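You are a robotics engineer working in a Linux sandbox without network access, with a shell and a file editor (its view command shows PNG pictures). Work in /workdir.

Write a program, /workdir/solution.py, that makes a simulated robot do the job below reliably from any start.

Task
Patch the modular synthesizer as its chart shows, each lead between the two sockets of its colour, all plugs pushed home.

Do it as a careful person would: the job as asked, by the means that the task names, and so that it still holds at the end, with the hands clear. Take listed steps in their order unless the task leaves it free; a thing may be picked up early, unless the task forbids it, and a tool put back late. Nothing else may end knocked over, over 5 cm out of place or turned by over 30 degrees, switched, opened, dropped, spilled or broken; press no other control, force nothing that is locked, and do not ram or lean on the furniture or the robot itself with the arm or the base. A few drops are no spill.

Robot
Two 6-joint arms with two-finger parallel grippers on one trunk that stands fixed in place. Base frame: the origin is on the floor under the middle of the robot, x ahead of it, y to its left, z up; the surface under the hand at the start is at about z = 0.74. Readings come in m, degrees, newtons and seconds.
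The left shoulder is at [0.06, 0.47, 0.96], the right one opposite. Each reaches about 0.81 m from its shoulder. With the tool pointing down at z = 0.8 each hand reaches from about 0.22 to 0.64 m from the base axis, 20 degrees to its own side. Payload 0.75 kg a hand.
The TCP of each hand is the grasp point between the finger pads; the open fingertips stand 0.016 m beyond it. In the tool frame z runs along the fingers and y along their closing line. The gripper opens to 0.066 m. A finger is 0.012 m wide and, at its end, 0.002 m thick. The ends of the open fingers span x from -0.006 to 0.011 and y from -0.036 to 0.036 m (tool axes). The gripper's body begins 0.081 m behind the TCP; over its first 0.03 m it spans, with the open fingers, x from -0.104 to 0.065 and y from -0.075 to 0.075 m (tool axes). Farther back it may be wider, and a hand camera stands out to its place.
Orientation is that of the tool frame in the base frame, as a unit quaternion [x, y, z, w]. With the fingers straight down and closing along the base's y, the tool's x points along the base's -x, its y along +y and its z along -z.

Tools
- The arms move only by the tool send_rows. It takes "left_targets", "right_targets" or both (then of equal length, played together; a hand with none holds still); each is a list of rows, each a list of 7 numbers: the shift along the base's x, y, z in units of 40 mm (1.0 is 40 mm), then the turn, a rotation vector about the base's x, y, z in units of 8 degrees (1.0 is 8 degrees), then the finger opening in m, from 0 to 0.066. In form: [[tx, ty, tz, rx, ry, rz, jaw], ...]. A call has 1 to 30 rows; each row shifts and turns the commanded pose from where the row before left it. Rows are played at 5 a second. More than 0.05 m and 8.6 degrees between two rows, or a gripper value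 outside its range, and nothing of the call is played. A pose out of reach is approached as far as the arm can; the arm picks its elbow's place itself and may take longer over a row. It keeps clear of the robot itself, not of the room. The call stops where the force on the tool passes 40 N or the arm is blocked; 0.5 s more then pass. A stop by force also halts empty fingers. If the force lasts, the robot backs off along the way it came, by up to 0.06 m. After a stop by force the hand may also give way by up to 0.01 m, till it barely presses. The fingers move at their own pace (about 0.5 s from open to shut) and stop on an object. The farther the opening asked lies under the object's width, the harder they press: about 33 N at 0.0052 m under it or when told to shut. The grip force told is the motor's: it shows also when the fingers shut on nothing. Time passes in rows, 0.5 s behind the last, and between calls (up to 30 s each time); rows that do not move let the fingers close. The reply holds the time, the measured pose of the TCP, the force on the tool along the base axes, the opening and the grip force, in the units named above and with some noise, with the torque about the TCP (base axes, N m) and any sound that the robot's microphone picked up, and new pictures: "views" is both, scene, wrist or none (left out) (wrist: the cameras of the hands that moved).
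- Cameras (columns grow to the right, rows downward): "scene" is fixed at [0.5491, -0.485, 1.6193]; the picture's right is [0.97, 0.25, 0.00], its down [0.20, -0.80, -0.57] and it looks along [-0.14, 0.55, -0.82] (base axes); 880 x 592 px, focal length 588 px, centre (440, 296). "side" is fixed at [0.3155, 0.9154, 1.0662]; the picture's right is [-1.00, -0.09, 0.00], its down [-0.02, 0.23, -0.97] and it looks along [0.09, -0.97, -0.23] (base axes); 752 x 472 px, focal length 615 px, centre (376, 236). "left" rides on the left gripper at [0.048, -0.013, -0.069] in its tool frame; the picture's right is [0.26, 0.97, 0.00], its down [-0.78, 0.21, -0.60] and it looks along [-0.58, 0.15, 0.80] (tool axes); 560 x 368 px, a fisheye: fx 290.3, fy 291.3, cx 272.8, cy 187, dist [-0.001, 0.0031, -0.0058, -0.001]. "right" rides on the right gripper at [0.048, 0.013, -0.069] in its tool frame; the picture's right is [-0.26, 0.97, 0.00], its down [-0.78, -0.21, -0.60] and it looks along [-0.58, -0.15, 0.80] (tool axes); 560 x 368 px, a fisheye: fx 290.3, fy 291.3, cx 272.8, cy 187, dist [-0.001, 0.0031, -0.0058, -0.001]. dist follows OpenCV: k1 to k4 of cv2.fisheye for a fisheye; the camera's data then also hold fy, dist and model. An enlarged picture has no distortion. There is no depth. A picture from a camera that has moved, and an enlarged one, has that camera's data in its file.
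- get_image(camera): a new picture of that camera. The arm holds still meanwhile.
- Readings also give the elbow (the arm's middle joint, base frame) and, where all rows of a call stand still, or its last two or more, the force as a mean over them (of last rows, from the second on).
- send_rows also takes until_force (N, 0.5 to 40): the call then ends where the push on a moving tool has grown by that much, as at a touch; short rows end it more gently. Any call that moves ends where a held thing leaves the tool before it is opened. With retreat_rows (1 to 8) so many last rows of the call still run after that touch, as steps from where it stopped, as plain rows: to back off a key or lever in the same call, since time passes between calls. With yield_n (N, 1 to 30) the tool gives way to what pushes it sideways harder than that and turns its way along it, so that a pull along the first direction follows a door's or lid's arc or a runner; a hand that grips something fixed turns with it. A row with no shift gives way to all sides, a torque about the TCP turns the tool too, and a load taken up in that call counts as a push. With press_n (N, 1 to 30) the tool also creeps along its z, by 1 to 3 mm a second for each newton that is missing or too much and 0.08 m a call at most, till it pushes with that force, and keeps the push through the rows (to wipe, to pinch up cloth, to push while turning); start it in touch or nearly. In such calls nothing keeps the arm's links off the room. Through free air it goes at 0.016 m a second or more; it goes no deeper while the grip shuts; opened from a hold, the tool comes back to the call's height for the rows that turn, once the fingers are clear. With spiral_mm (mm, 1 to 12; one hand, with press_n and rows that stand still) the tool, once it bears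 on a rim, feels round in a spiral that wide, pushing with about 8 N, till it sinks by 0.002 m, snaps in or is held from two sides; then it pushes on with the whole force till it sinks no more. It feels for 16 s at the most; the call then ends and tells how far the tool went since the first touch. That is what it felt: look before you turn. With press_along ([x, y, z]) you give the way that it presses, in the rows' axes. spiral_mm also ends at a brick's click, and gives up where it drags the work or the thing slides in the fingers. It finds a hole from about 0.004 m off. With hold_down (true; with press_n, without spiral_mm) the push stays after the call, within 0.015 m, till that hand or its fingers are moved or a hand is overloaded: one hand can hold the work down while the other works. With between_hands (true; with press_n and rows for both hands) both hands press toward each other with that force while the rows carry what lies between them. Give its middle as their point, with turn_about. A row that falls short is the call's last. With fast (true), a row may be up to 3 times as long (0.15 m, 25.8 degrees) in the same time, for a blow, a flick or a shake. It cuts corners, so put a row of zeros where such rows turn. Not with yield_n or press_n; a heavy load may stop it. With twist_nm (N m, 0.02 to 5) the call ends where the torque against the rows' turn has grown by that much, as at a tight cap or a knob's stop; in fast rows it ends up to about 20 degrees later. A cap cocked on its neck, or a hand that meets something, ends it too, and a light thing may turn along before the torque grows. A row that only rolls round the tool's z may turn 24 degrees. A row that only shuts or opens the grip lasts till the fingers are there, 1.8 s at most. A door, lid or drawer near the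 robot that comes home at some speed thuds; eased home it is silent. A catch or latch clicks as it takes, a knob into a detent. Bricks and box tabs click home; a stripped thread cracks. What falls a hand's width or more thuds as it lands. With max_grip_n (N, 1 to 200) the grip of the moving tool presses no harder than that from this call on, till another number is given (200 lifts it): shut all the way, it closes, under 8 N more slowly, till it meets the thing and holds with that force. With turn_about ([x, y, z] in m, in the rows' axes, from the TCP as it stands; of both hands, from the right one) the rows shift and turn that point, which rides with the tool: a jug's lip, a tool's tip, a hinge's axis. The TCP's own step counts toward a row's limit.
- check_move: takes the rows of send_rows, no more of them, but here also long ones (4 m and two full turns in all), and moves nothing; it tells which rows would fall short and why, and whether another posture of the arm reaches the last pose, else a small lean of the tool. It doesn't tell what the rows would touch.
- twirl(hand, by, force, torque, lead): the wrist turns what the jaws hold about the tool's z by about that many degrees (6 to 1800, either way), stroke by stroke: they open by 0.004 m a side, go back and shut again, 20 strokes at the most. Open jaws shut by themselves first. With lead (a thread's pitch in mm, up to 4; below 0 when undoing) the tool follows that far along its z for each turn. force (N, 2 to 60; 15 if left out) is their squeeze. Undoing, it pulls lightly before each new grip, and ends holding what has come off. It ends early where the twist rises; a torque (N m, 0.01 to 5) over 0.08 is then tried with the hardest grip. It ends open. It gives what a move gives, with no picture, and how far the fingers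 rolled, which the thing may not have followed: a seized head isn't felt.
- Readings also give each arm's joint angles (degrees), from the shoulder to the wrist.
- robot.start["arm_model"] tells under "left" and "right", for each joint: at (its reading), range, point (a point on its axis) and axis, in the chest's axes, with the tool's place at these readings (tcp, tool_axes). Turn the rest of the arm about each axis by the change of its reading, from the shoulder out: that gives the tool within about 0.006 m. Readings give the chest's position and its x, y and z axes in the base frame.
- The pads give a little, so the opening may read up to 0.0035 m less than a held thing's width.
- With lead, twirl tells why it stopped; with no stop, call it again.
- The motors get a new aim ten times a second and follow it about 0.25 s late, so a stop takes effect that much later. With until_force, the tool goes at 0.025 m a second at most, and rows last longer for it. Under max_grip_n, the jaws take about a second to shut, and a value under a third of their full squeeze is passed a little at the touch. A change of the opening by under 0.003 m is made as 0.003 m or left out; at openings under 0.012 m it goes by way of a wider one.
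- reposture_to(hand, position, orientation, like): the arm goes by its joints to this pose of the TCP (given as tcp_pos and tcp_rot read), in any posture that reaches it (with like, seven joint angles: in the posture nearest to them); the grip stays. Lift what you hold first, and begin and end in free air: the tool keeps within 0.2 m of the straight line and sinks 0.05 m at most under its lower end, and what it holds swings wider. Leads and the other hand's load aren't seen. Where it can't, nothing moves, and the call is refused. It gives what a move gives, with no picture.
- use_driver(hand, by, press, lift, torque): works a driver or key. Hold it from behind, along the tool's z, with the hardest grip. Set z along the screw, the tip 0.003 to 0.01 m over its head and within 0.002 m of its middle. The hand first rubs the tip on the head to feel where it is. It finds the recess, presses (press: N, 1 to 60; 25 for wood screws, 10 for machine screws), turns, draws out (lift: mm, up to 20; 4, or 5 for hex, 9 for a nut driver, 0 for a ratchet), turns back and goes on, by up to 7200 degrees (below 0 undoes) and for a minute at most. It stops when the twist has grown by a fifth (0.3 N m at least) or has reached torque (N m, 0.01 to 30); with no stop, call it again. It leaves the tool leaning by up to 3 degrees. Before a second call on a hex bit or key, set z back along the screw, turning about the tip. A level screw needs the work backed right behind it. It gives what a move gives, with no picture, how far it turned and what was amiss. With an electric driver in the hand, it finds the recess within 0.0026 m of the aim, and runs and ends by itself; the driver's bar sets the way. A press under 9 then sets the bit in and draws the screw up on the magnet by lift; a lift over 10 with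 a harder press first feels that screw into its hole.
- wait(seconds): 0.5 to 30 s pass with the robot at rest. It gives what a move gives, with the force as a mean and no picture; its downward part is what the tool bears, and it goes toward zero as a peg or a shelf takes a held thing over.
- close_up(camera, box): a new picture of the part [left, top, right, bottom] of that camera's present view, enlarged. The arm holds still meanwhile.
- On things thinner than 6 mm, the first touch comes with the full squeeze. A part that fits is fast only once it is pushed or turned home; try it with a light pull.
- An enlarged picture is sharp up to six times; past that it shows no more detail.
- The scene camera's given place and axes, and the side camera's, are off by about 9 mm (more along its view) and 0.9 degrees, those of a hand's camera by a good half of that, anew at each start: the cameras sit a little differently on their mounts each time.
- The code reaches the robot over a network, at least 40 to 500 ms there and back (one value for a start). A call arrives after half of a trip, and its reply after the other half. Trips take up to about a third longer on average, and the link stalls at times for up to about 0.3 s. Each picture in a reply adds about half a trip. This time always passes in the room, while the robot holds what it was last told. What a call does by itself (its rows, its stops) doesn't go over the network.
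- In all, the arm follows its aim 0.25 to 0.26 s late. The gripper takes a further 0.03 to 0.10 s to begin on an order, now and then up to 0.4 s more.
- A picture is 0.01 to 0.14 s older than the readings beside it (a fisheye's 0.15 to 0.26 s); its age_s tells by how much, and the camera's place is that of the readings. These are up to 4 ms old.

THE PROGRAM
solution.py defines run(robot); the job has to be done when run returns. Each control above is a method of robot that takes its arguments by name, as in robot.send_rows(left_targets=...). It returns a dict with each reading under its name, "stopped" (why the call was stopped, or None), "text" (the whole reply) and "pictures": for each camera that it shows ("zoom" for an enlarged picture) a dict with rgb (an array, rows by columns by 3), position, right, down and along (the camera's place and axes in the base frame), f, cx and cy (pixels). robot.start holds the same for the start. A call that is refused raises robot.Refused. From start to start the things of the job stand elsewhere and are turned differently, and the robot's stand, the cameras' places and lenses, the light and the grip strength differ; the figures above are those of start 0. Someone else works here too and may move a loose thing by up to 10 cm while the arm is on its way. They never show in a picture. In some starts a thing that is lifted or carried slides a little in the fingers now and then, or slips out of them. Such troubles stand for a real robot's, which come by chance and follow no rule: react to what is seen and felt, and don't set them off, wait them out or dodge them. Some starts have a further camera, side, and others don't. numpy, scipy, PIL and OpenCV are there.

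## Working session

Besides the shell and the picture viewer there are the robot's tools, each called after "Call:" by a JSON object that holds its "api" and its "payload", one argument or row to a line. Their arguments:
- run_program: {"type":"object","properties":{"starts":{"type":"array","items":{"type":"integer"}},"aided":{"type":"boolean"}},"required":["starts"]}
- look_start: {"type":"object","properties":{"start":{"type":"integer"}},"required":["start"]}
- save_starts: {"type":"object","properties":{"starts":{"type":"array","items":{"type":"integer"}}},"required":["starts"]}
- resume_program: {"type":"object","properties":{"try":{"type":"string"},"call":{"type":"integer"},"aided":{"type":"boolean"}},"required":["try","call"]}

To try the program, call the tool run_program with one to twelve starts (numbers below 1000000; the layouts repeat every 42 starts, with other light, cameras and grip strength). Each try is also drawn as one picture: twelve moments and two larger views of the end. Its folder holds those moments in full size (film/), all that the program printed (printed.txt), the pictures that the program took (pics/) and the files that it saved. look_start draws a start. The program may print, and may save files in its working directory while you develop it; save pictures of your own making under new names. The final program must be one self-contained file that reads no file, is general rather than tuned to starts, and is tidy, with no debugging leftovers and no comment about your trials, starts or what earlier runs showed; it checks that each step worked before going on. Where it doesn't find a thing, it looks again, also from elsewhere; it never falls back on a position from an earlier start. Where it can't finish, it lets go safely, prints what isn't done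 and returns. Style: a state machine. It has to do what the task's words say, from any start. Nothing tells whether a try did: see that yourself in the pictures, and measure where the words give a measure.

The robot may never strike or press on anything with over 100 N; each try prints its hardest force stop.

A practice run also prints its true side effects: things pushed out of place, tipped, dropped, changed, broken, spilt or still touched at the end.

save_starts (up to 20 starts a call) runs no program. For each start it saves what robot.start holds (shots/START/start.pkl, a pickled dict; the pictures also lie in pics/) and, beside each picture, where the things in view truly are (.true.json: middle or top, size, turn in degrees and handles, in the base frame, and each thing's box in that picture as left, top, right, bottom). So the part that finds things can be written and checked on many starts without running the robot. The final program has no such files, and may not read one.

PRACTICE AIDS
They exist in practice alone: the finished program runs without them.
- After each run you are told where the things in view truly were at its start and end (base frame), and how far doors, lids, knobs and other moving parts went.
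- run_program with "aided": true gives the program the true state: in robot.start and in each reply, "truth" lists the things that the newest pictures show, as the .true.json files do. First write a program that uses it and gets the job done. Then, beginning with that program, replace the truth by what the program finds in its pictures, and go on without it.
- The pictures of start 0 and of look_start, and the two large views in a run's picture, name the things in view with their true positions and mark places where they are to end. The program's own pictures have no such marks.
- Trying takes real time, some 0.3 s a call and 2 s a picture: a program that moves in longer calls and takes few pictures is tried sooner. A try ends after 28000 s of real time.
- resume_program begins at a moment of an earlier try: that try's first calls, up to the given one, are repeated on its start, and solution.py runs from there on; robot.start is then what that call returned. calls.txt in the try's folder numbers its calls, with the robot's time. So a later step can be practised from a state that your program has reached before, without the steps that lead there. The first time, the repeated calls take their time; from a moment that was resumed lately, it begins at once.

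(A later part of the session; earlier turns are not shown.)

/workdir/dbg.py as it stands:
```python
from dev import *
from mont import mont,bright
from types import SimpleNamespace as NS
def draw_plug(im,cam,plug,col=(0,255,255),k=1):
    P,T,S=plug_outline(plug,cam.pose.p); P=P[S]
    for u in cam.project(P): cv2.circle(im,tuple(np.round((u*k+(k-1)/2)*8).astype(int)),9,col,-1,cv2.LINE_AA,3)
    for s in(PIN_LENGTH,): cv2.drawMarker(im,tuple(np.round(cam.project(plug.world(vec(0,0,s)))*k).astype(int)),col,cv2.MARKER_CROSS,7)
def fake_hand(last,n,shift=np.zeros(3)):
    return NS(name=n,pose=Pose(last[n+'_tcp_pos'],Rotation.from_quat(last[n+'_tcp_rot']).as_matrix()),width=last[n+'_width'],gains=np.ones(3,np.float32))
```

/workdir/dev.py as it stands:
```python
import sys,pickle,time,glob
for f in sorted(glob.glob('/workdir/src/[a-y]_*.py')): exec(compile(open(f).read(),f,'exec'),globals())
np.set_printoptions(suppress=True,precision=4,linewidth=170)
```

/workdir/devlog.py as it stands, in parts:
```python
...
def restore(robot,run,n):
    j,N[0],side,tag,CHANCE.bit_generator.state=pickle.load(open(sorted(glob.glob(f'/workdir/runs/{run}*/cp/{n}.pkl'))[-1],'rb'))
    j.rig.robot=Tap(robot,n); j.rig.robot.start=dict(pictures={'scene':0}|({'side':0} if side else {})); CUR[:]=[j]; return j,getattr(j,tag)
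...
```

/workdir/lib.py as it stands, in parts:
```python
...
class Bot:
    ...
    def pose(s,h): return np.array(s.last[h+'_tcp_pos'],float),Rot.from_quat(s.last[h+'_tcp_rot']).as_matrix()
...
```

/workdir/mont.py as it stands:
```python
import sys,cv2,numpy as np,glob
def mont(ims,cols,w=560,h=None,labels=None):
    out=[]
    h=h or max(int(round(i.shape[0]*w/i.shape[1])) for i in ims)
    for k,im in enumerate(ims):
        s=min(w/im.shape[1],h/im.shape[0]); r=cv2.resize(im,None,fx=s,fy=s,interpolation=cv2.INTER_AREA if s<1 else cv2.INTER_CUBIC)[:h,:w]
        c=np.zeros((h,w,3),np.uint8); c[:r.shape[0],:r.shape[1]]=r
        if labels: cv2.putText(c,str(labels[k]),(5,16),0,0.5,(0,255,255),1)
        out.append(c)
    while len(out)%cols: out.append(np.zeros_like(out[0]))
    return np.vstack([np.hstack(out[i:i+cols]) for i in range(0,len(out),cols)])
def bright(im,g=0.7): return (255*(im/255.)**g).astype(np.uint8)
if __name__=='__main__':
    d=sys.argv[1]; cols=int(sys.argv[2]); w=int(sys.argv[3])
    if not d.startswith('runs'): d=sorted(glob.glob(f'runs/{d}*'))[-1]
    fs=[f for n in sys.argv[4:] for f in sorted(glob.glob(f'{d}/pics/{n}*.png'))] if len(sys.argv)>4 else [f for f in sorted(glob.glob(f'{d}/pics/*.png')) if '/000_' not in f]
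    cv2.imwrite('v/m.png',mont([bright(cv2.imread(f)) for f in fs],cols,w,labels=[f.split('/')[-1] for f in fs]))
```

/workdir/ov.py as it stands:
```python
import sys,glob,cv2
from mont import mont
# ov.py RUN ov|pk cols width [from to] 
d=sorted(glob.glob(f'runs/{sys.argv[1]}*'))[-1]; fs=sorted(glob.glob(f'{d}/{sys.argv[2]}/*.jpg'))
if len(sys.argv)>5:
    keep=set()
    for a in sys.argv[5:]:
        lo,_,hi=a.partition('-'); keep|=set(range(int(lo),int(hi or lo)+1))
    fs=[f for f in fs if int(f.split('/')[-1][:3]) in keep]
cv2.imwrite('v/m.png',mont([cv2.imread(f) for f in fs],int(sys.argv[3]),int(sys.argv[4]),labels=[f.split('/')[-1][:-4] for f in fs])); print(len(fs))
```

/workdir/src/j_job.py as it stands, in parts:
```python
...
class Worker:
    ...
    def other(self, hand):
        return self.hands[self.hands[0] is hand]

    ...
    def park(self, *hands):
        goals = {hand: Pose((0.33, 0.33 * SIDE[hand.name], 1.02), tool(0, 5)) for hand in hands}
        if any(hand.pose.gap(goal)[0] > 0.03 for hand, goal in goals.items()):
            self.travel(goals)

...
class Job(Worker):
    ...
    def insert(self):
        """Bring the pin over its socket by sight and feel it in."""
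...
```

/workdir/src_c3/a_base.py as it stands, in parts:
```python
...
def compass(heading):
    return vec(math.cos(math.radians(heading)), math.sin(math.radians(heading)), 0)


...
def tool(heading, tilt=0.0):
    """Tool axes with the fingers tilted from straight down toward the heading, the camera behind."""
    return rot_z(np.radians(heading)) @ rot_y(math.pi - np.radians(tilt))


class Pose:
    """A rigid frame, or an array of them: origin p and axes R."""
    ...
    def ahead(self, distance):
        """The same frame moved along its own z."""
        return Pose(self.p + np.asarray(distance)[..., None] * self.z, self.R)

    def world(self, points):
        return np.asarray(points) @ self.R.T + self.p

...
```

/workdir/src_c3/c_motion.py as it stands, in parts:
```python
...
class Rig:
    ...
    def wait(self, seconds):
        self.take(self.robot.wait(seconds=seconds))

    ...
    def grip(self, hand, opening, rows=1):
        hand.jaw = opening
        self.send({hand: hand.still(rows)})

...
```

```bash
cd /workdir && cat runs/022_start0/notes.txt | cut -c1-170; python ov.py 022_start0 pk 4 400
```

```text
0 calibrate  t=0 real=0
     0 lens [4.3 -2.2 0.1] 0.48 [1.8 1.8 1.9]
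     0 lens [2.3 0.5 -6.1] 0.56 [1.3 1.4 1.5]
15 survey  t=17 real=11
     0 survey rrrrllll [400 19.0 816] -1.6 [-0.5 -0.6 0.3 0.6 -0.7 -2.3] [-0.68 -0.49 0.32 0.66 -0.77 0.57]
35 read_chart  t=69 real=43
35 pick red t=69 real=43
     7 lying [275 234 745 -81.2] [315 238 744 -81.5]
     7 pick left barrel 4.6 0.0
     8 take 0.1 [1.0 -2.0 -50.4] 1.5
     9 take 0.0 [2.3 -1.2 -16.8] 0.6
    10 take 0 [1.9 -1.7 -0.5] 0.5
    10 width 12.5
47 hand_back red t=90 real=64
    11 held left [-17.8 0.2 10.6] [-84.3 0.4] 0.36
    11 pass 0.0 [262 108 1282] [0.16 -0.67 0.72]
    12 seen off by [3.9 -4.7 -0.4] 3.1
    13 take 0.0 [-3.0 -0.2 -20.5] 0.2
    14 take 0 [-0.82 -0.18 -0.03] 0.9
    14 width 4.7
    15 held right [-12.6 0.1 7.6] [101 179] 0.12
59 hand_over red t=0 real=85
    16 held right [-12.6 0.1 7.6] [101 179] 0.12
    16 pass 0.0 [265 81.4 1161] [-0.60 -0.59 -0.54]
    17 seen off by [-5.7 3.4 -2.4] 3.1
    18 take 0.0 [-1.6 3.4 -15.2] 2.1
    19 take 0 [2.4 -1.1 -1.0] 2.8
    20 take 0 [-3.7 3.4 2.0] 3.1
    21 take 0 [2.8 -2.5 -1.1] 2.1
    21 width 12.5
    22 held left [9.3 0.6 24.7] [25.3 1.3] 0.47
75 catch red t=0 real=113
    22 catch 0.0 [0.00 0.00 0.00] [316 142 916]
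    23 hanging off by [17.7 -1.0 -0.9] [0.05 0.14 -0.99]
    24 take 0.0 [-0.5 1.2 -40.1] 1.9
    25 take 0 [1.6 1.6 1.2] 0.5
    25 width 4.7
83 insert red t=145 real=126
    25 insert (0, 0) 0.0 0.7 [1.1 -174 78.9]
    26 held left [9.1 0.4 25.6] [25.0 0.3] 0.42
    27 held left [9.0 0.5 25.8] [25.1 0.4] 0.54
    27 tip [-1.6 0.9 15.5] axis [-0.01 0.28] rings 2.7 panel [0.3 -1.4 1.8]
    28 held left [9.0 0.5 25.8] [25.1 0.5] 0.56
    28 tip [-1.2 0.5 5.7] axis [-0.11 -0.19] rings 2.1 panel [0.3 -1.5 1.8]
    29 held left [9.0 0.5 25.9] [25.2 0.4] 0.59
    29 tip [-0.7 1.7 5.4] axis [-0.14 0.27] rings 2.1 panel [0.4 -1.5 2.0]
    30 held left [8.9 0.5 25.9] [25.2 0.4] 0.55
    30 tip [-0.2 0.6 6.2] axis [-0.04 0.19] rings 2.1 panel [0.4 -1.5 2.2]
    31 held left [8.2 0.6 23.4] [27.3 0.5] 0.42
    31 tip [5.6 -4.6 0.2] axis [0.65 -0.49] rings 1.6 panel [-0.3 -0.7 2.9]
!! 95 insert: the pin did not find the hole
97 recover red t=0 real=171
98 insert red t=179 real=173
    32 insert (0, 0) 0.0 -0.5 [-48.2 -194 101]
    33 held left [6.8 0.5 23.8] [21.5 0.2] 0.44
    34 held left [6.9 0.4 23.8] [21.6 0.2] 0.47
    34 tip [-2.8 3.2 11.8] axis [-0.55 0.37] rings 2.9 panel [0.1 -1.4 1.7]
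    35 held left [6.8 0.5 23.9] [21.6 0.3] 0.49
    35 tip [0.4 -0.5 5.4] axis [0.30 0.21] rings 2.5 panel [0.1 -1.5 1.9]
    36 held left [7.4 0.4 23.4] [24.3 0.2] 0.31
    36 tip [-0.5 0.2 -11.4] axis [-1.3 1.5] rings 1.8 panel [0.2 -1.4 2.7]
106 push_home red t=0 real=189
    36 push 15 [-1.4 1.4 12.6] [5.5 -5.8 14.5] 0
    36 push 20 [-1.3 1.5 6.9] [1.8 -1.0 17.0] 0
    36 push 20 [-1.3 1.5 0.5] [7.8 -6.6 17.9] 1
    37 held left [7.2 0.3 23.7] [23.0 -0.5] 0.14
    37 tip [-1.8 1.5 -30.8] axis [-1.6 2.1] rings 1.4 panel [0.2 -0.9 3.5]
116 hand_over red t=0 real=203
    39 held right [-16.5 0.6 -0.4] [72.2 4.9] 0.01
    39 pass 0.0 [377 14.4 946] [-0.38 -0.52 -0.77]
    40 seen off by [-1.0 2.4 -2.6] 4.7
    41 take 0.0 [-0.9 4.2 -18.5] 1.1
    42 take 0 [1.3 0.6 3.4] 1.0
    43 take 0 [-1.18 0.23 -0.31] 0.6
    43 width 12.5
    44 held left [12.3 0.2 24.3] [22.9 -0.8] 0.56
129 insert red t=0 real=229
    44 insert (1, 1) 0.0 21.2 [-187 48.6 206]
    45 held left [12.2 0.2 24.7] [22.9 -1.0] 0.59
    46 held left [12.2 0.2 24.1] [23.6 -0.7] 0.57
    46 tip [-1.7 -0.6 17.9] axis [-0.16 0.52] rings 4.5 panel [0.8 0.3 1.7]
    47 held left [12.3 0.2 24.4] [23.2 -0.7] 0.58
    47 tip [0.3 0.6 5.5] axis [0.51 -0.06] rings 3.8 panel [0.8 0.0 1.9]
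    48 held left [13.2 0.3 23.9] [27.1 -0.3] 0.44
    48 tip [-1.8 0.5 -16.7] axis [-2.1 1.3] rings 2.5 panel [1.1 0.1 2.4]
138 push_home red t=0 real=261
    48 push 15 [-1.2 0.4 10.9] [0.9 -1.4 14.9] 0
    48 push 20 [-1.7 1.1 2.5] [7.2 -9.5 15.0] 0
    48 push 20 [-1.4 0.7 0.5] [3.0 -4.9 23.1] 1
    49 held left [12.4 0.3 23.7] [25.3 -0.7] 0.38
    49 tip [-1.4 0.3 -29.5] axis [-0.99 0.20] rings 2.1 panel [1.1 0.4 2.8]
148 pick white t=0 real=281
    53 lying
    55 lying [408 -191 745 95.5] [450 -187 745 93.4]
    55 pick right pin 0.6 0.0
    56 take 0.1 [-0.5 0.2 -48.6] 1.7
    57 take 0.0 [1.9 1.7 -18.8] 0.3
    58 take 0 [-0.31 -0.02 0.08] 0.5
    58 width 4.7
163 hand_over white t=271 real=307
    59 held right [21.4 0.1 8.3] [-89.1 -3.8] 0.60
    59 pass 0.0 [315 86.9 1118] [0.59 0.57 0.58]
    60 seen off by [-3.7 5.9 -0.9] 4.5
    61 take 0.0 [-0.8 0.7 -19.1] 0.1
    62 take 0 [-0.81 0.04 1.23] 0.8
    62 width 12.5
    63 held left [11.5 0.2 23.2] [23.3 -0.8] 0.57
175 catch white t=0 real=335
    63 catch 0.0 [-51.5 7.4 125] [207 54.2 937]
    64 hanging off by [-20.0 -18.8 0.8] [0.01 0.06 -1.00]
    65 take 0.0 [-1.5 -3.0 -37.2] 0.8
    66 take 0 [-1.4 -9.1 -1.1] 2.3
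    67 take 0 [-1.9 11.3 1.1] 2.8
    68 take 0 [0.5 -7.9 -2.2] 2.3
    68 width 4.7
188 insert white t=314 real=368
    68 insert (1, 0) 0.0 1.4 [-87.1 -160 98.0]
    69 held left [11.4 0.5 23.5] [24.1 0.4] 0.04
    70 held left [11.4 0.5 23.4] [23.6 0.3] 0.20
    70 tip [0.4 1.2 17.3] axis [0.03 -0.03] rings 2.7 panel [-0.5 -0.3 2.3]
    71 held left [11.4 0.5 23.6] [23.7 0.5] 0.24
    71 tip [-2.6 -2.6 7.1] axis [0.04 -0.18] rings 2.5 panel [-0.4 -0.3 2.5]
    72 held left [11.4 0.4 23.4] [23.7 0.4] 0.30
    72 tip [-0.3 0.4 5.5] axis [-0.19 0.18] rings 2.1 panel [-0.3 -0.4 2.5]
    73 held left [10.7 0.5 20.8] [25.9 0.3] 0.24
    73 tip [4.8 -4.1 -2.1] axis [1.6 -1.7] rings 1.3 panel [-0.6 0.0 3.1]
!! 199 insert: the pin did not find the hole
201 recover white t=0 real=434
202 insert white t=351 real=437
    74 insert (1, 0) 0.0 -16.6 [-21.8 -199 95.5]
    75 held left [9.2 0.5 21.2] [19.4 0.1] 0.21
    76 held left [9.3 0.5 21.5] [20.3 -0.2] 0.19
    76 tip [-0.3 0.7 17.1] axis [0.16 -0.07] rings 3.3 panel [-0.6 -0.8 2.1]
    77 held left [9.1 0.4 21.8] [20.3 -0.4] 0.11
    77 tip [-0.5 0.4 7.0] axis [-0.10 -0.03] rings 2.8 panel [-0.4 -1.1 1.9]
    78 held left [9.6 0.5 21.0] [22.4 0.0] 0.17
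    78 tip [-1.5 1.3 -12.5] axis [0.61 -0.69] rings 1.1 panel [-0.7 -0.9 3.0]
210 push_home white t=0 real=466
    78 push 15 [-1.5 1.8 10.7] [-1.8 1.2 12.4] 0
    78 push 20 [-0.7 1.5 7.4] [1.5 -1.1 21.9] 0
    78 push 20 [-0.8 1.5 1.0] [5.0 -5.8 18.6] 0
    78 push 24 [-0.2 0.9 -3.8] [8.7 -7.8 26.8] 1
    79 held left [10.5 0.2 19.3] [27.0 -1.2] 0.04
    79 tip [0.3 -0.2 -34.0] axis [0.96 -0.52] rings 0.0 panel [-0.7 -0.9 3.0]
!! 219 push_home: stopped in row 6 (left hand): the force on the tool passed its limit at 40 N (the readings are from after the stop); the commanded pose is now the measu
221 recover white t=0 real=494
!! 223 recover: stopped in row 3 (left hand): the force on the tool passed its limit at 40 N (the readings are from after the stop); the commanded pose is now the measure
225 recover white t=0 real=499
12
```

View /workdir/v/m.png

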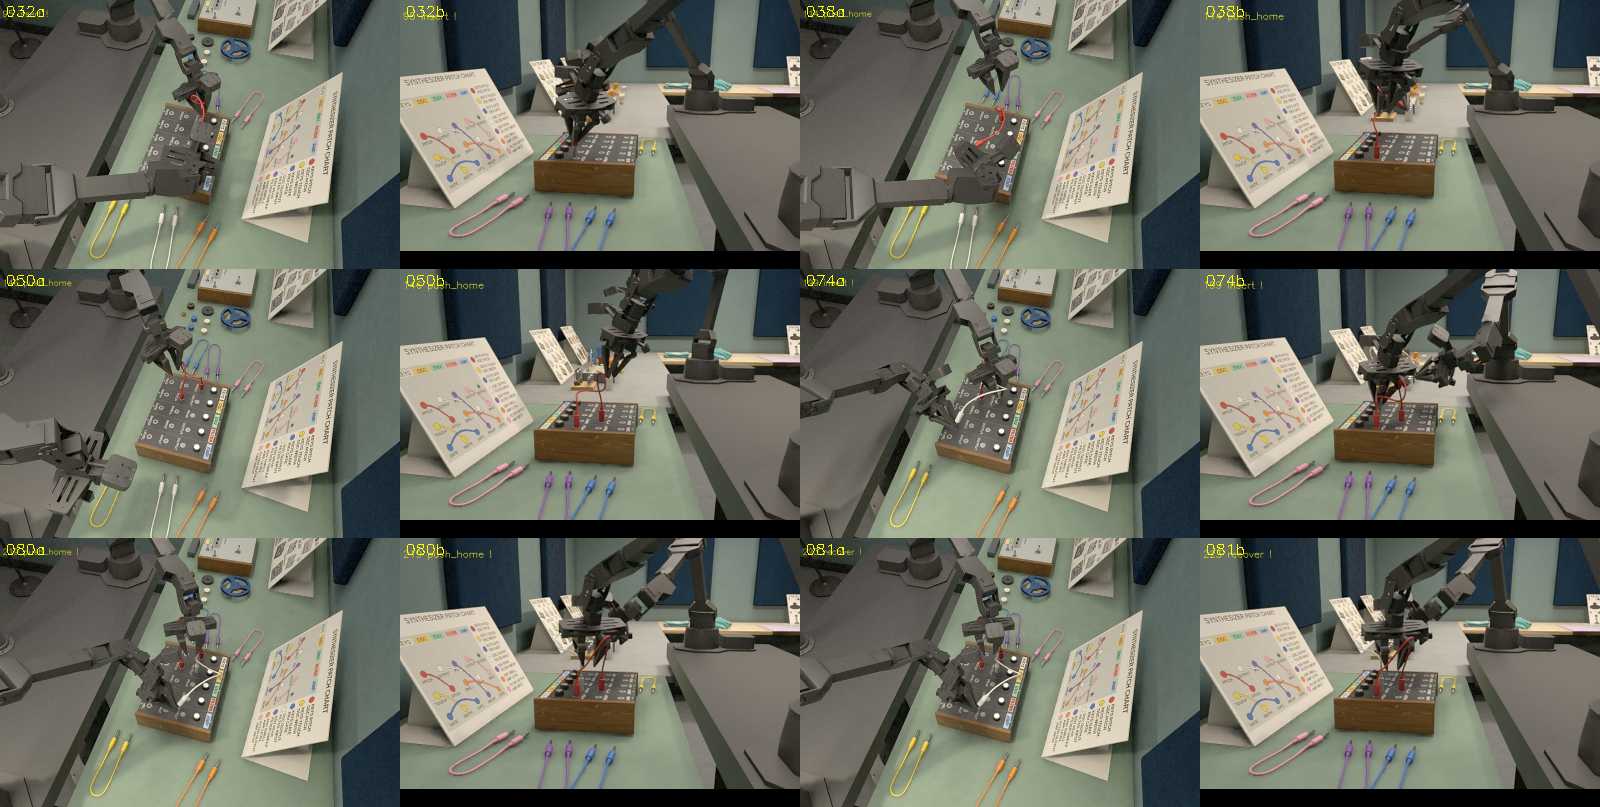

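```bash
cd /workdir && python - <<'E'
import cv2,numpy as np
d='runs/022_start0/pk/'
ims=[cv2.imread(d+n+'.jpg') for n in('050b','080b','050a','080a')]
c=[ims[0][120:380,170:430],ims[1][120:380,170:430],ims[2][130:390,130:390],ims[3][130:390,130:390]]
c=[cv2.resize(i,None,fx=2,fy=2,interpolation=cv2.INTER_CUBIC) for i in c]
cv2.imwrite('v/m.png',np.vstack([np.hstack(c[:2]),np.hstack(c[2:])]))
E
python ov.py 022_start0 ov 4 380 69-79 31; cp v/m.png v/m2.png; python - <<'E'
import cv2,numpy as np
d='/workdir/runs/022_start0/pk/'
ims=[cv2.imread(d+n+'.jpg') for n in('050b','080b','050a','080a')]
c=[ims[0][120:380,170:430],ims[1][120:380,170:430],ims[2][130:390,130:390],ims[3][130:390,130:390]]
c=[cv2.resize(i,None,fx=1.6,fy=1.6,interpolation=cv2.INTER_CUBIC) for i in c]
cv2.imwrite('/workdir/v/m.png',np.hstack(c))
E
```

```text
11
```

View /workdir/v/m.png

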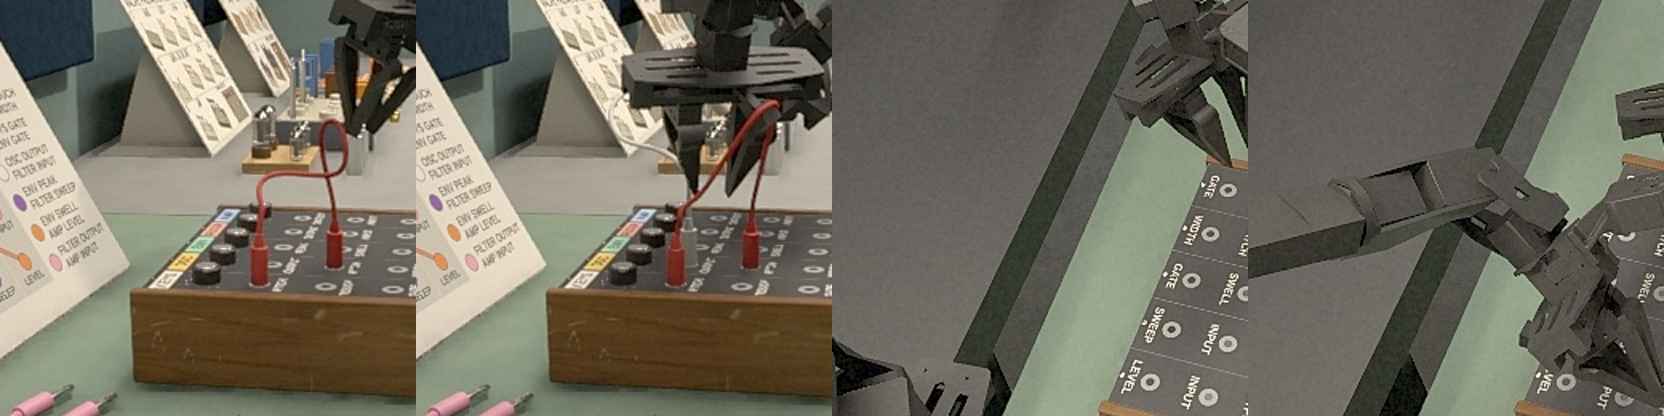

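View /workdir/v/m2.png

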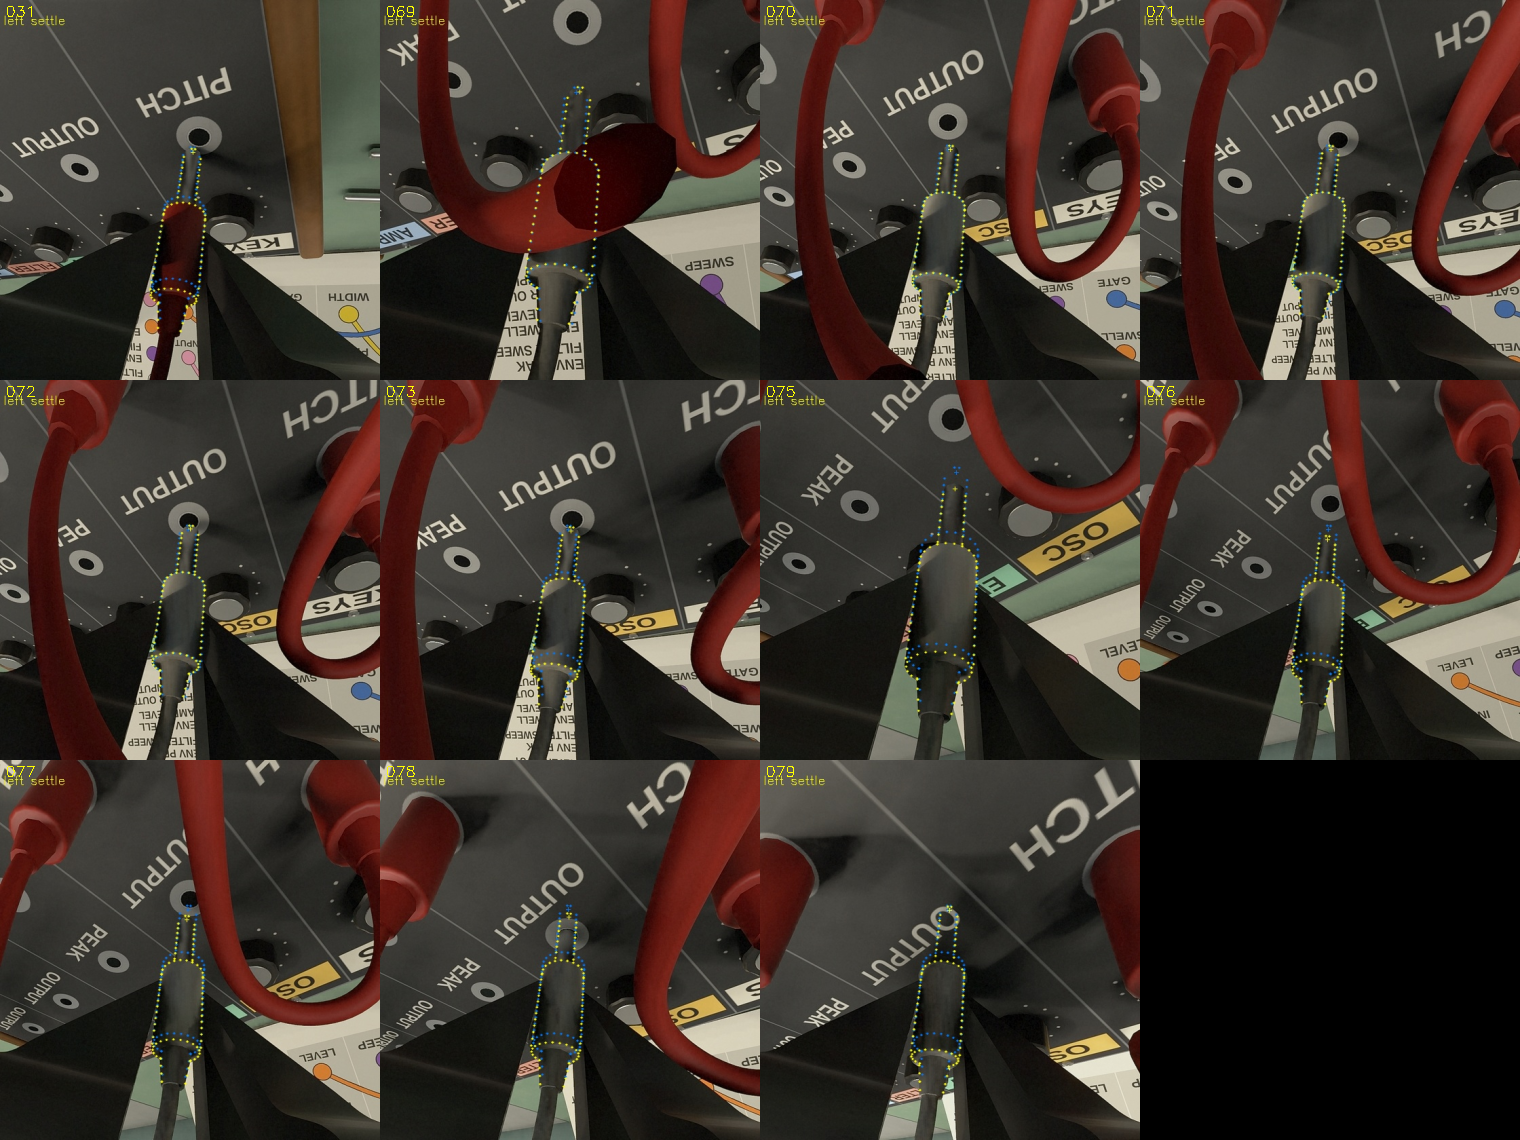

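```bash
cd /workdir && for s in 1 2 3; do echo "== $s"; grep -v " held \| push \| take 0.0\| take 0.1" runs/022_start$s/notes.txt | cut -c1-130 | tail -n +3; done
```

```text
== 1
     0 lens [7.1 -1.5 2.3] 0.53 [1.4 1.3 1.3]
15 survey  t=21 real=12
     0 survey rllll [364 -80.0 816] 4.9 [-0.62 -0.49 0.52 -0.12 0.10 0.23] [0.9 -0.4 -0.0 -3.0 -1.6 -2.0]
34 read_chart  t=81 real=48
34 pick red t=81 real=48
     7 lying [223 131 744 -94.7] [261 134 747 -99.0] [765 -146 749 142]
     7 pick left pin 0.5 0.0
    10 take 0 [1.24 0.19 -0.32] 0.5
    10 width 4.8
46 hand_over red t=108 real=69
    11 pass 0.0 [382 65.7 1209] [0.82 -0.26 0.51]
    12 seen off by [7.8 -10.2 0.2] 1.8
    14 take 0 [0.76 0.31 0.86] 0.6
    14 width 12.6
58 catch red t=0 real=98
    15 catch 0.0 [15.4 -38.6 61.4] [351 39.9 954]
    16 hanging off by [-26.8 4.3 -6.7] [-0.01 -0.12 -0.99]
    18 take 0 [3.5 -0.3 0.1] 0.2
    19 take 0 [-0.8 -1.4 -0.9] 0.5
    19 width 4.8
69 insert red t=157 real=130
    19 insert (0, 0) 0.0 2.1 [88.9 156 80.4]
    21 tip [-5.5 5.3 18.4] axis [-0.11 0.02] rings 1.4 panel [5.3 -6.5 0.6]
    22 tip [0.9 -0.9 5.8] axis [-0.28 0.12] rings 1.3 panel [5.0 -6.3 0.9]
    23 tip [0.3 -0.8 5.3] axis [-0.11 -0.35] rings 1.3 panel [5.2 -6.5 0.8]
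    24 tip [2.6 3.3 0.6] axis [0.10 -0.39] rings 1.1 panel [5.7 -6.4 1.1]
!! 80 insert: the pin did not find the hole
82 recover red t=0 real=183
83 insert red t=199 real=186
    25 insert (0, 0) 0.0 -4.0 [144 142 121]
    27 tip [-8.2 5.5 19.1] axis [0.23 0.34] rings 1.6 panel [5.7 -6.6 0.6]
    28 tip [0.7 -0.9 8.9] axis [0.70 0.50] rings 1.3 panel [5.5 -6.8 0.8]
    29 tip [1.2 1.5 -18.7] axis [0.98 1.30] rings 0.9 panel [5.3 -6.3 1.4]
91 push_home red t=0 real=208
    30 tip [0.7 0.5 -30.6] axis [0.57 0.89] rings 0.9 panel [5.4 -6.3 1.8]
100 hand_over red t=0 real=223
    32 pass 0.0 [386 -4.0 959] [-0.31 0.38 -0.87]
    33 seen off by [4.7 -6.8 -1.1] 1.2
    35 take 0 [2.9 0.6 0.5] 2.8
    36 take 0 [-0.1 -1.3 -0.6] 0.4
    36 width 12.6
113 insert red t=0 real=250
    37 insert (1, 1) 0.0 1.0 [-97.9 85.9 190]
    39 tip [-7.0 6.3 18.3] axis [-0.26 -0.74] rings 3.9 panel [5.8 -6.0 0.2]
    40 tip [0.9 -0.6 6.1] axis [-0.08 -0.01] rings 3.5 panel [5.6 -5.5 0.4]
    41 tip [-1.1 -1.1 -16.9] axis [-1.6 -3.1] rings 2.3 panel [6.1 -5.3 0.5]
122 push_home red t=0 real=282
    42 tip [-0.4 -0.8 -30.6] axis [-0.6 -1.4] rings 1.6 panel [5.9 -5.2 1.2]
132 pick white t=0 real=299
    45 lying [831 208 743 72.9]
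    45 pick left pin 386.6 187.7
!! 137 pick: the left hand cannot reach its aim
139 recover white t=0 real=313
!! 140 recover: the left hand cannot reach its aim
142 recover white t=0 real=316
!! 143 recover: the left hand cannot reach its aim
145 recover white t=0 real=318
== 2
     0 lens [-0.70 -1.00 0.00] 0.53 [1.2 1.2 1.4]
15 survey  t=16 real=11
     0 survey rrrrllll [468 -43.4 816] 2.7 [-2.3 -0.6 -0.1 4.4 3.6 0.7] [0.32 -0.81 0.67 0.11 -0.48 0.31]
34 read_chart  t=66 real=42
34 pick red t=66 real=42
     7 lying [329 72.6 744 -103]
     7 pick right pin 1.6 0.0
    10 take 0 [1.4 0.3 -1.8] 0.2
    10 width 4.8
47 hand_over red t=93 real=65
    11 pass 0.0 [344 167 1069] [-0.35 -0.77 -0.54]
    12 seen off by [-6.6 -2.2 -3.7] 2.4
    14 take 0 [3.6 -0.7 -1.1] 2.9
    15 take 0 [-0.99 0.38 0.82] 0.4
    15 width 12.6
60 catch red t=0 real=88
    16 catch 0.0 [-173 -38.6 247] [211 194 1052]
!! 64 catch: the red plug is not where it was expected
66 recover red t=0 real=105
68 catch red t=124 real=109
    18 catch 0.0 [0.00 0.00 0.00] [206 204 975]
    19 hanging off by [18.5 0.9 11.1] [-0.11 0.03 -0.99]
!! 72 catch: stopped in row 9 (right hand): the arm was blocked; the commanded pose is now the measured one
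74 recover red t=0 real=123
76 catch red t=136 real=127
    20 catch 0.0 [0.00 0.00 0.00] [205 205 975]
    21 hanging off by [19.2 0.4 11.4] [-0.12 0.04 -0.99]
    23 take 0 [-99.4 -20.7 -171] 11.2
    24 take 0 [-96.2 -16.4 -179] 13.3
    25 take 0 [-93.9 -17.1 -189] 14.3
    25 width 0.0
!! 88 catch: the right hand missed the pin
90 recover red t=0 real=146
!! 91 recover: the right hand cannot reach its aim
93 recover red t=0 real=149
== 3
     0 lens [-2.1 -2.5 3.5] 0.60 [1.05 1.04 1.03]
15 survey  t=14 real=10
     0 survey rrrrllll [436 -24.1 816] 5.6 [0.1 -0.3 0.2 -1.8 1.7 1.5] [0.75 -0.37 0.17 -0.99 -0.40 1.02]
35 read_chart  t=67 real=43
35 pick red t=67 real=43
     7 lying [277 201 744 -96.1] [318 196 746 -94.9]
     7 pick left barrel 4.6 0.0
    10 take 0 [1.4 0.2 -0.9] 0.2
    10 width 12.5
47 hand_back red t=87 real=62
    11 pass 0.0 [233 3.2 1144] [-0.68 -0.73 0.01]
    12 seen off by [1.8 -5.1 -0.2] 1.7
    14 take 0 [0.60 -1.00 1.14] 0.2
    14 width 3.4
58 hand_over red t=0 real=79
    16 pass 0.0 [278 -4.7 1148] [-0.61 -0.75 -0.25]
    17 seen off by [-2.5 2.5 -0.3] 5.3
    19 take 0 [2.5 -0.3 0.5] 2.0
    20 take 0 [-1.5 0.5 -0.2] 1.8
    20 width 12.7
72 catch red t=0 real=108
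    21 catch 0.0 [-53.5 1.2 97.3] [274 55.8 972]
    22 hanging off by [10.3 -9.2 5.8] [-0.07 -0.05 -1.00]
    24 take 0 [-2.4 -2.9 1.8] 0.6
    25 take 0 [2.0 0.9 -7.9] 1.0
    26 take 0 [-3.1 0.8 8.7] 2.1
    26 width 2.6
!! 85 catch: the right hand missed the pin
87 recover red t=0 real=139
89 catch red t=146 real=142
    27 catch 0.0 [0.00 0.00 0.00] [273 53.6 965]
    28 hanging off by [15.6 -6.2 9.5] [-0.05 -0.05 -1.00]
    30 take 0 [-3.1 0.2 0.4] 0.6
    31 take 0 [0.2 0.7 -1.4] 0.4
    31 width 4.8
99 insert red t=157 real=158
    31 insert (0, 0) 0.0 -12.2 [-134 -127 96.1]
    33 tip [-3.6 -6.7 20.3] axis [0.22 -0.06] rings 2.2 panel [-0.31 -1.30 1.17]
    34 tip [-1.5 -3.0 6.8] axis [0.28 0.05] rings 1.4 panel [-0.2 -1.9 1.3]
    35 tip [-1.5 -1.4 5.2] axis [0.12 0.06] rings 1.4 panel [-0.5 -1.7 1.5]
    36 tip [-1.4 -1.5 5.9] axis [0.09 0.04] rings 1.3 panel [-0.3 -1.6 1.4]
    37 tip [-0.5 -1.8 6.3] axis [0.21 -0.10] rings 1.3 panel [-0.4 -1.5 1.4]
!! 113 insert: the plug slipped out of the right hand
115 recover red t=0 real=203
118 catch red t=185 real=210
    38 catch 0.0 [-195 -42.3 275] [322 88.1 937]
    39 hanging off by [-16.4 -27.0 23.2] [0.14 0.14 -0.98]
    41 take 0 [-2.0 -1.9 -6.0] 2.3
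    42 take 0 [-2.6 -8.4 -0.3] 1.9
    43 take 0 [0.3 6.8 -7.9] 2.1
    43 width 4.8
130 insert red t=202 real=240
    43 insert (0, 0) 0.0 -1.6 [-87.6 -139 75.4]
    45 tip [0.9 -2.0 16.2] axis [0.8 -1.7] rings 2.0 panel [-0.1 -1.3 1.2]
    46 tip [0.9 -3.1 8.0] axis [1.4 -0.4] rings 1.3 panel [-0.4 -1.4 1.2]
    47 tip [-1.9 -2.2 7.3] axis [-0.00 0.10] rings 1.4 panel [-0.11 -1.18 1.05]
    48 tip [-1.4 -0.4 5.8] axis [-0.26 -0.12] rings 1.3 panel [-0.7 -2.1 1.2]
    49 tip [-1.0 0.2 5.5] axis [0.01 0.27] rings 1.2 panel [0.1 -1.5 1.8]
    50 tip [5.0 -3.7 -4.5] axis [1.5 -0.9] rings 0.8 panel [0.0 -1.6 1.6]
!! 144 insert: the pin did not find the hole
146 recover red t=0 real=309
147 insert red t=236 real=312
    51 insert (0, 0) 0.0 -4.1 [-85.2 -145 106]
    53 tip [0.6 2.8 15.5] axis [0.00 0.04] rings 1.6 panel [0.0 -1.7 0.7]
    54 tip [-0.3 0.8 4.8] axis [0.01 0.05] rings 1.2 panel [-0.2 -1.7 1.3]
    55 tip [-3.5 1.7 -12.2] axis [0.47 -0.58] rings 0.6 panel [-0.1 -1.6 1.4]
155 push_home red t=0 real=337
    56 tip [-0.4 -0.6 -27.0] axis [0.49 -0.72] rings 0.4 panel [-0.3 -1.6 2.0]
167 hand_over red t=0 real=363
    58 pass 0.0 [355 151 945] [-0.54 -0.02 -0.84]
!! 170 hand_over: the red plug is not where it was expected
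172 recover red t=0 real=373
```

```bash
cd /workdir && cat > solution.py <<'E'
import sys
sys.path.insert(0,'/workdir')
from devlog import *
def run(robot):
    j,state=restore(robot,'022_start0',138); h=j.lead.inserter
    def pk(tag):
        N[0]+=1; os.makedirs('pk',exist_ok=True)
        for k,(c,box) in enumerate((('scene',[380,180,600,400]),('side',[250,60,530,340]))):
            cv2.imwrite(f'pk/{N[0]:03d}{"ab"[k]}.jpg',bright(j.rig.robot.close_up(camera=c,box=box)['pictures']['zoom']['rgb'][:,:,::-1],0.5))
    j.park(j.other(h)); pk('held'); h.hold=None; j.rig.grip(h,0.026); j.rig.wait(2); pk('open')
    j.rig.go(h,h.pose.ahead(-0.12)); j.rig.wait(2); pk('away')
E
```

```text
(no output)
```

Call:
{"api": "resume_program", "payload": {
  "try": "022_start0",
  "call": 138
}}

```text
start 0: the program ran to its end; ended at 241 s after 10 calls; force stops 0; side effects: none; picture: runs/023_start0/film.png
truly, at the start (base frame, m): red synthesizer lead middle [0.281, 0.341, 0.743]; red synthesizer plug middle [0.272, 0.24, 0.747], turned 42.0 degrees; red synthesizer plug middle [0.312, 0.244, 0.747], turned 159.0 degrees; yellow synthesizer lead middle [0.265, -0.291, 0.743]; yellow synthesizer plug middle [0.253, -0.19, 0.747], turned 121.0 degrees; yellow synthesizer plug middle [0.293, -0.193, 0.747], turned 51.0 degrees; blue synthesizer lead middle [0.392, 0.373, 0.743]; blue synthesizer plug middle [0.359, 0.276, 0.747], turned 27.0 degrees; blue synthesizer plug middle [0.398, 0.271, 0.747], turned 144.0 degrees; white synthesizer lead middle [0.434, -0.294, 0.743]; white synthesizer plug middle [0.406, -0.196, 0.747], turned 131.0 degrees; white synthesizer plug middle [0.446, -0.193, 0.747], turned 60.0 degrees; purple synthesizer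 lead middle [0.454, 0.357, 0.743]; purple synthesizer plug middle [0.446, 0.255, 0.747], turned 42.0 degrees; purple synthesizer plug middle [0.486, 0.26, 0.747], turned 159.0 degrees; orange synthesizer lead middle [0.517, -0.295, 0.743]
truly, at the end (base frame, m): red synthesizer lead middle [0.414, 0.103, 0.91]; red synthesizer plug middle [0.45, 0.126, 0.821], turned 37.0 degrees; red synthesizer plug middle [0.397, 0.074, 0.834], turned 161.0 degrees; yellow synthesizer lead middle [0.265, -0.291, 0.743]; yellow synthesizer plug middle [0.253, -0.19, 0.747], turned 121.0 degrees; yellow synthesizer plug middle [0.293, -0.193, 0.747], turned 51.0 degrees; blue synthesizer lead middle [0.392, 0.373, 0.743]; blue synthesizer plug middle [0.359, 0.276, 0.747], turned 27.0 degrees; blue synthesizer plug middle [0.398, 0.271, 0.747], turned 144.0 degrees; white synthesizer lead middle [0.434, -0.294, 0.743]; white synthesizer plug middle [0.406, -0.196, 0.747], turned 131.0 degrees; white synthesizer plug middle [0.446, -0.193, 0.747], turned 60.0 degrees; purple synthesizer lead middle [0.454, 0.357, 0.743]; purple synthesizer plug middle [0.446, 0.255, 0.747], turned 42.0 degrees; purple synthesizer plug middle [0.486, 0.26, 0.747], turned 159.0 degrees; orange synthesizer lead middle [0.517, -0.295, 0.743]
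```

```bash
cd /workdir && python ov.py 023 pk 3 520 && python - <<'E'
import cv2,glob,numpy as np
from mont import mont
fs=sorted(glob.glob('runs/023*/pk/*a.jpg'))+sorted(glob.glob('runs/023*/pk/*b.jpg'))
cv2.imwrite('v/m.png',mont([cv2.imread(f) for f in fs],3,500))
E
```

```text
6
```

View /workdir/v/m.png

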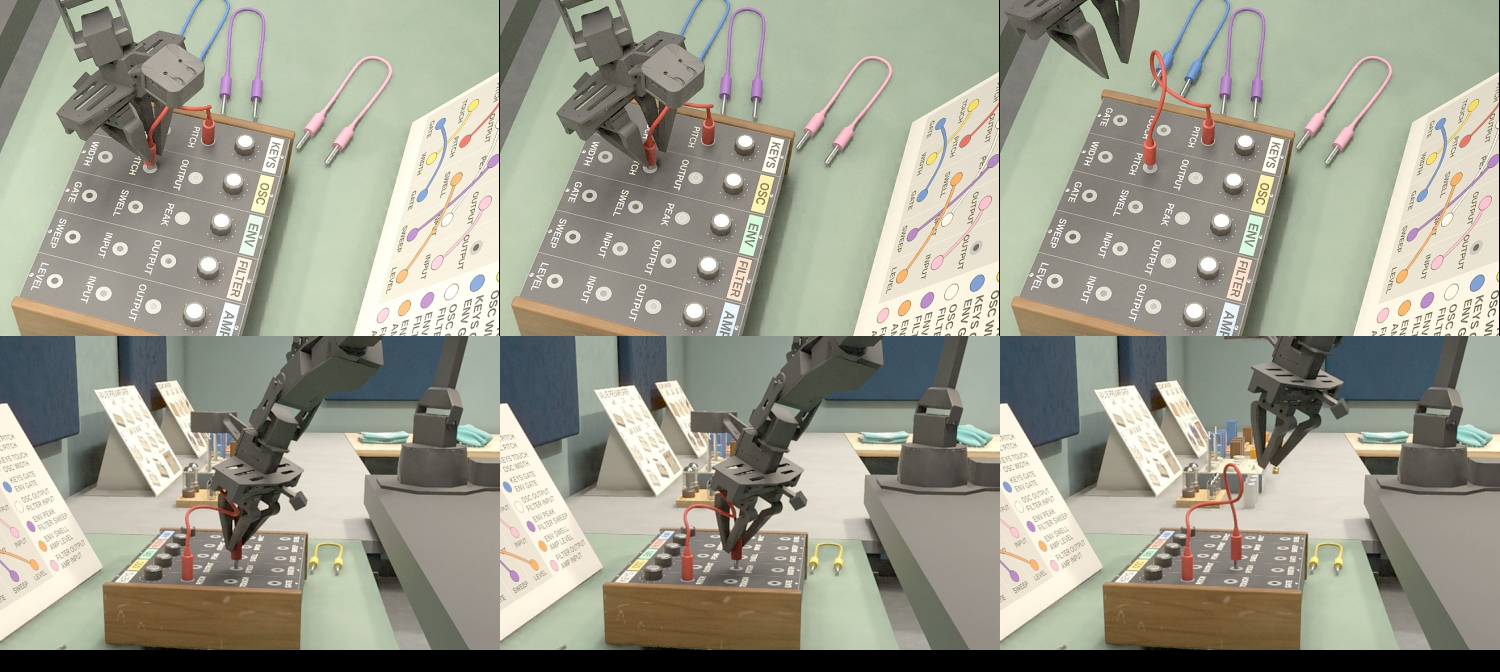

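```bash
cd /workdir && cat > solution.py <<'E'
import sys
sys.path.insert(0,'/workdir')
from devlog import *
def run(robot):
    j,state=restore(robot,'022_start0',148); h=j.hands[0]
    def pk(tag):
        N[0]+=1; os.makedirs('pk',exist_ok=True)
        for k,(c,box) in enumerate((('scene',[380,180,600,400]),('side',[250,60,530,340]))):
            cv2.imwrite(f'pk/{N[0]:03d}{"ab"[k]}.jpg',bright(j.rig.robot.close_up(camera=c,box=box)['pictures']['zoom']['rgb'][:,:,::-1],0.5))
    P=j.room.panel; mid=P.world((SOCKETS[0,0]+SOCKETS[1,1])/2); R=tool(-45,10); d=compass(-45)
    h.jaw=0.05
    j.rig.go(h,Pose(mid-0.08*d+0.2*UP,R)); pk('before')
    j.rig.go(h,Pose(mid-0.08*d+0.075*UP,R))
    j.rig.go(h,Pose(mid+0.06*d+0.075*UP,R),0.5); pk('pushed')
    j.rig.go(h,Pose(mid-0.06*d+0.075*UP,R),0.5); j.rig.go(h,Pose(mid-0.08*d+0.2*UP,R)); j.rig.wait(1); pk('after')
    j.rig.wait(20); pk('later')
E
```

```text
(no output)
```

Call:
{"api": "resume_program", "payload": {
  "try": "022_start0",
  "call": 148
}}

```text
start 0: the program ran to its end; ended at 281 s after 15 calls; force stops 0; side effects: none; picture: runs/024_start0/film.png
truly, at the start (base frame, m): red synthesizer lead middle [0.281, 0.341, 0.743]; red synthesizer plug middle [0.272, 0.24, 0.747], turned 42.0 degrees; red synthesizer plug middle [0.312, 0.244, 0.747], turned 159.0 degrees; yellow synthesizer lead middle [0.265, -0.291, 0.743]; yellow synthesizer plug middle [0.253, -0.19, 0.747], turned 121.0 degrees; yellow synthesizer plug middle [0.293, -0.193, 0.747], turned 51.0 degrees; blue synthesizer lead middle [0.392, 0.373, 0.743]; blue synthesizer plug middle [0.359, 0.276, 0.747], turned 27.0 degrees; blue synthesizer plug middle [0.398, 0.271, 0.747], turned 144.0 degrees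; white synthesizer lead middle [0.434, -0.294, 0.743]; white synthesizer plug middle [0.406, -0.196, 0.747], turned 131.0 degrees; white synthesizer plug middle [0.446, -0.193, 0.747], turned 60.0 degrees; purple synthesizer lead middle [0.454, 0.357, 0.743]; purple synthesizer plug middle [0.446, 0.255, 0.747], turned 42.0 degrees; purple synthesizer plug middle [0.486, 0.26, 0.747], turned 159.0 degrees; orange synthesizer lead middle [0.517, -0.295, 0.743]
truly, at the end (base frame, m): red synthesizer lead middle [0.433, 0.082, 0.906]; red synthesizer plug middle [0.451, 0.125, 0.821], turned 37.0 degrees; red synthesizer plug middle [0.397, 0.073, 0.821], turned 161.0 degrees; yellow synthesizer lead middle [0.265, -0.291, 0.743]; yellow synthesizer plug middle [0.253, -0.19, 0.747], turned 121.0 degrees; yellow synthesizer plug middle [0.293, -0.193, 0.747], turned 51.0 degrees; blue synthesizer lead middle [0.392, 0.373, 0.743]; blue synthesizer plug middle [0.359, 0.276, 0.747], turned 27.0 degrees; blue synthesizer plug middle [0.398, 0.271, 0.747], turned 144.0 degrees; white synthesizer lead middle [0.434, -0.294, 0.743]; white synthesizer plug middle [0.406, -0.196, 0.747], turned 131.0 degrees; white synthesizer plug middle [0.446, -0.193, 0.747], turned 60.0 degrees; purple synthesizer lead middle [0.454, 0.357, 0.743]; purple synthesizer plug middle [0.446, 0.255, 0.747], turned 42.0 degrees; purple synthesizer plug middle [0.486, 0.26, 0.747], turned 159.0 degrees; orange synthesizer lead middle [0.517, -0.295, 0.743]
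```

```bash
cd /workdir && cat > pk2.py <<'E'
import cv2,glob,numpy as np,sys
from mont import mont
d=sorted(glob.glob(f'runs/{sys.argv[1]}*'))[-1]
a=sorted(glob.glob(d+'/pk/*a.jpg')); b=sorted(glob.glob(d+'/pk/*b.jpg'))
cv2.imwrite('v/m.png',mont([cv2.imread(f) for f in a+b],len(a),int(sys.argv[2])))
E
python pk2.py 024 400
```

```text
(no output)
```

View /workdir/v/m.png

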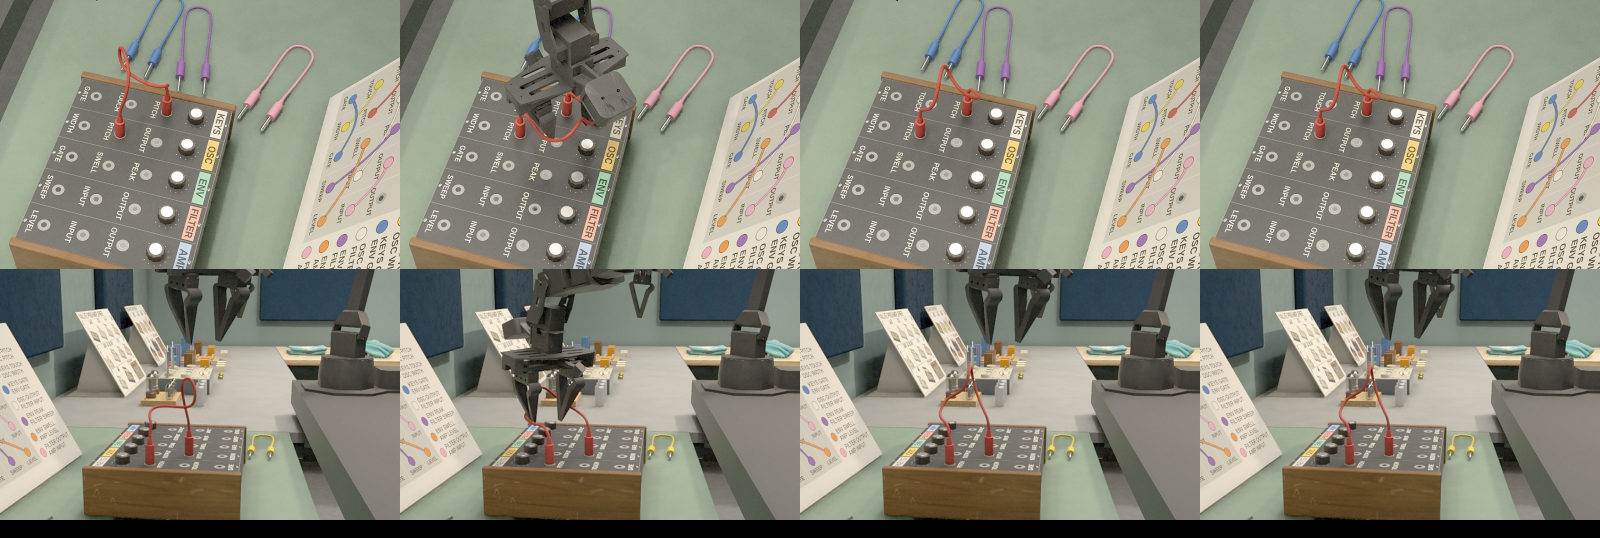

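```bash
cd /workdir && cat > pics.py <<'E'
import cv2,glob,sys
from mont import mont
# pics.py cols width run:ov:1-3,5 ...
fs=[]
for a in sys.argv[3:]:
    run,kind,rs=a.split(':'); r,_,s=run.partition('_'); d=sorted(glob.glob(f'runs/{r}_start{s or "*"}'))[-1]
    for x in rs.split(','):
        suffix=x[-1] if x[-1] in 'ab' else ''; x=x.rstrip('ab'); lo,_,hi=x.partition('-')
        for n in range(int(lo),int(hi or lo)+1): fs+=sorted(glob.glob(f'{d}/{kind}/{n:03d}{suffix}*.jpg'))
cv2.imwrite('v/m.png',mont([cv2.imread(f) for f in fs],int(sys.argv[1]),int(sys.argv[2]),labels=[f.split('/')[1][9:]+':'+f.split('/')[-1][:-4] for f in fs])); print(len(fs))
E
python pics.py 5 320 022_0:ov:64-68 022_3:ov:22-26 022_2:pk:17-21 022_1:ov:45 022_3:ov:59 022_3:pk:60
```

```text
18
```

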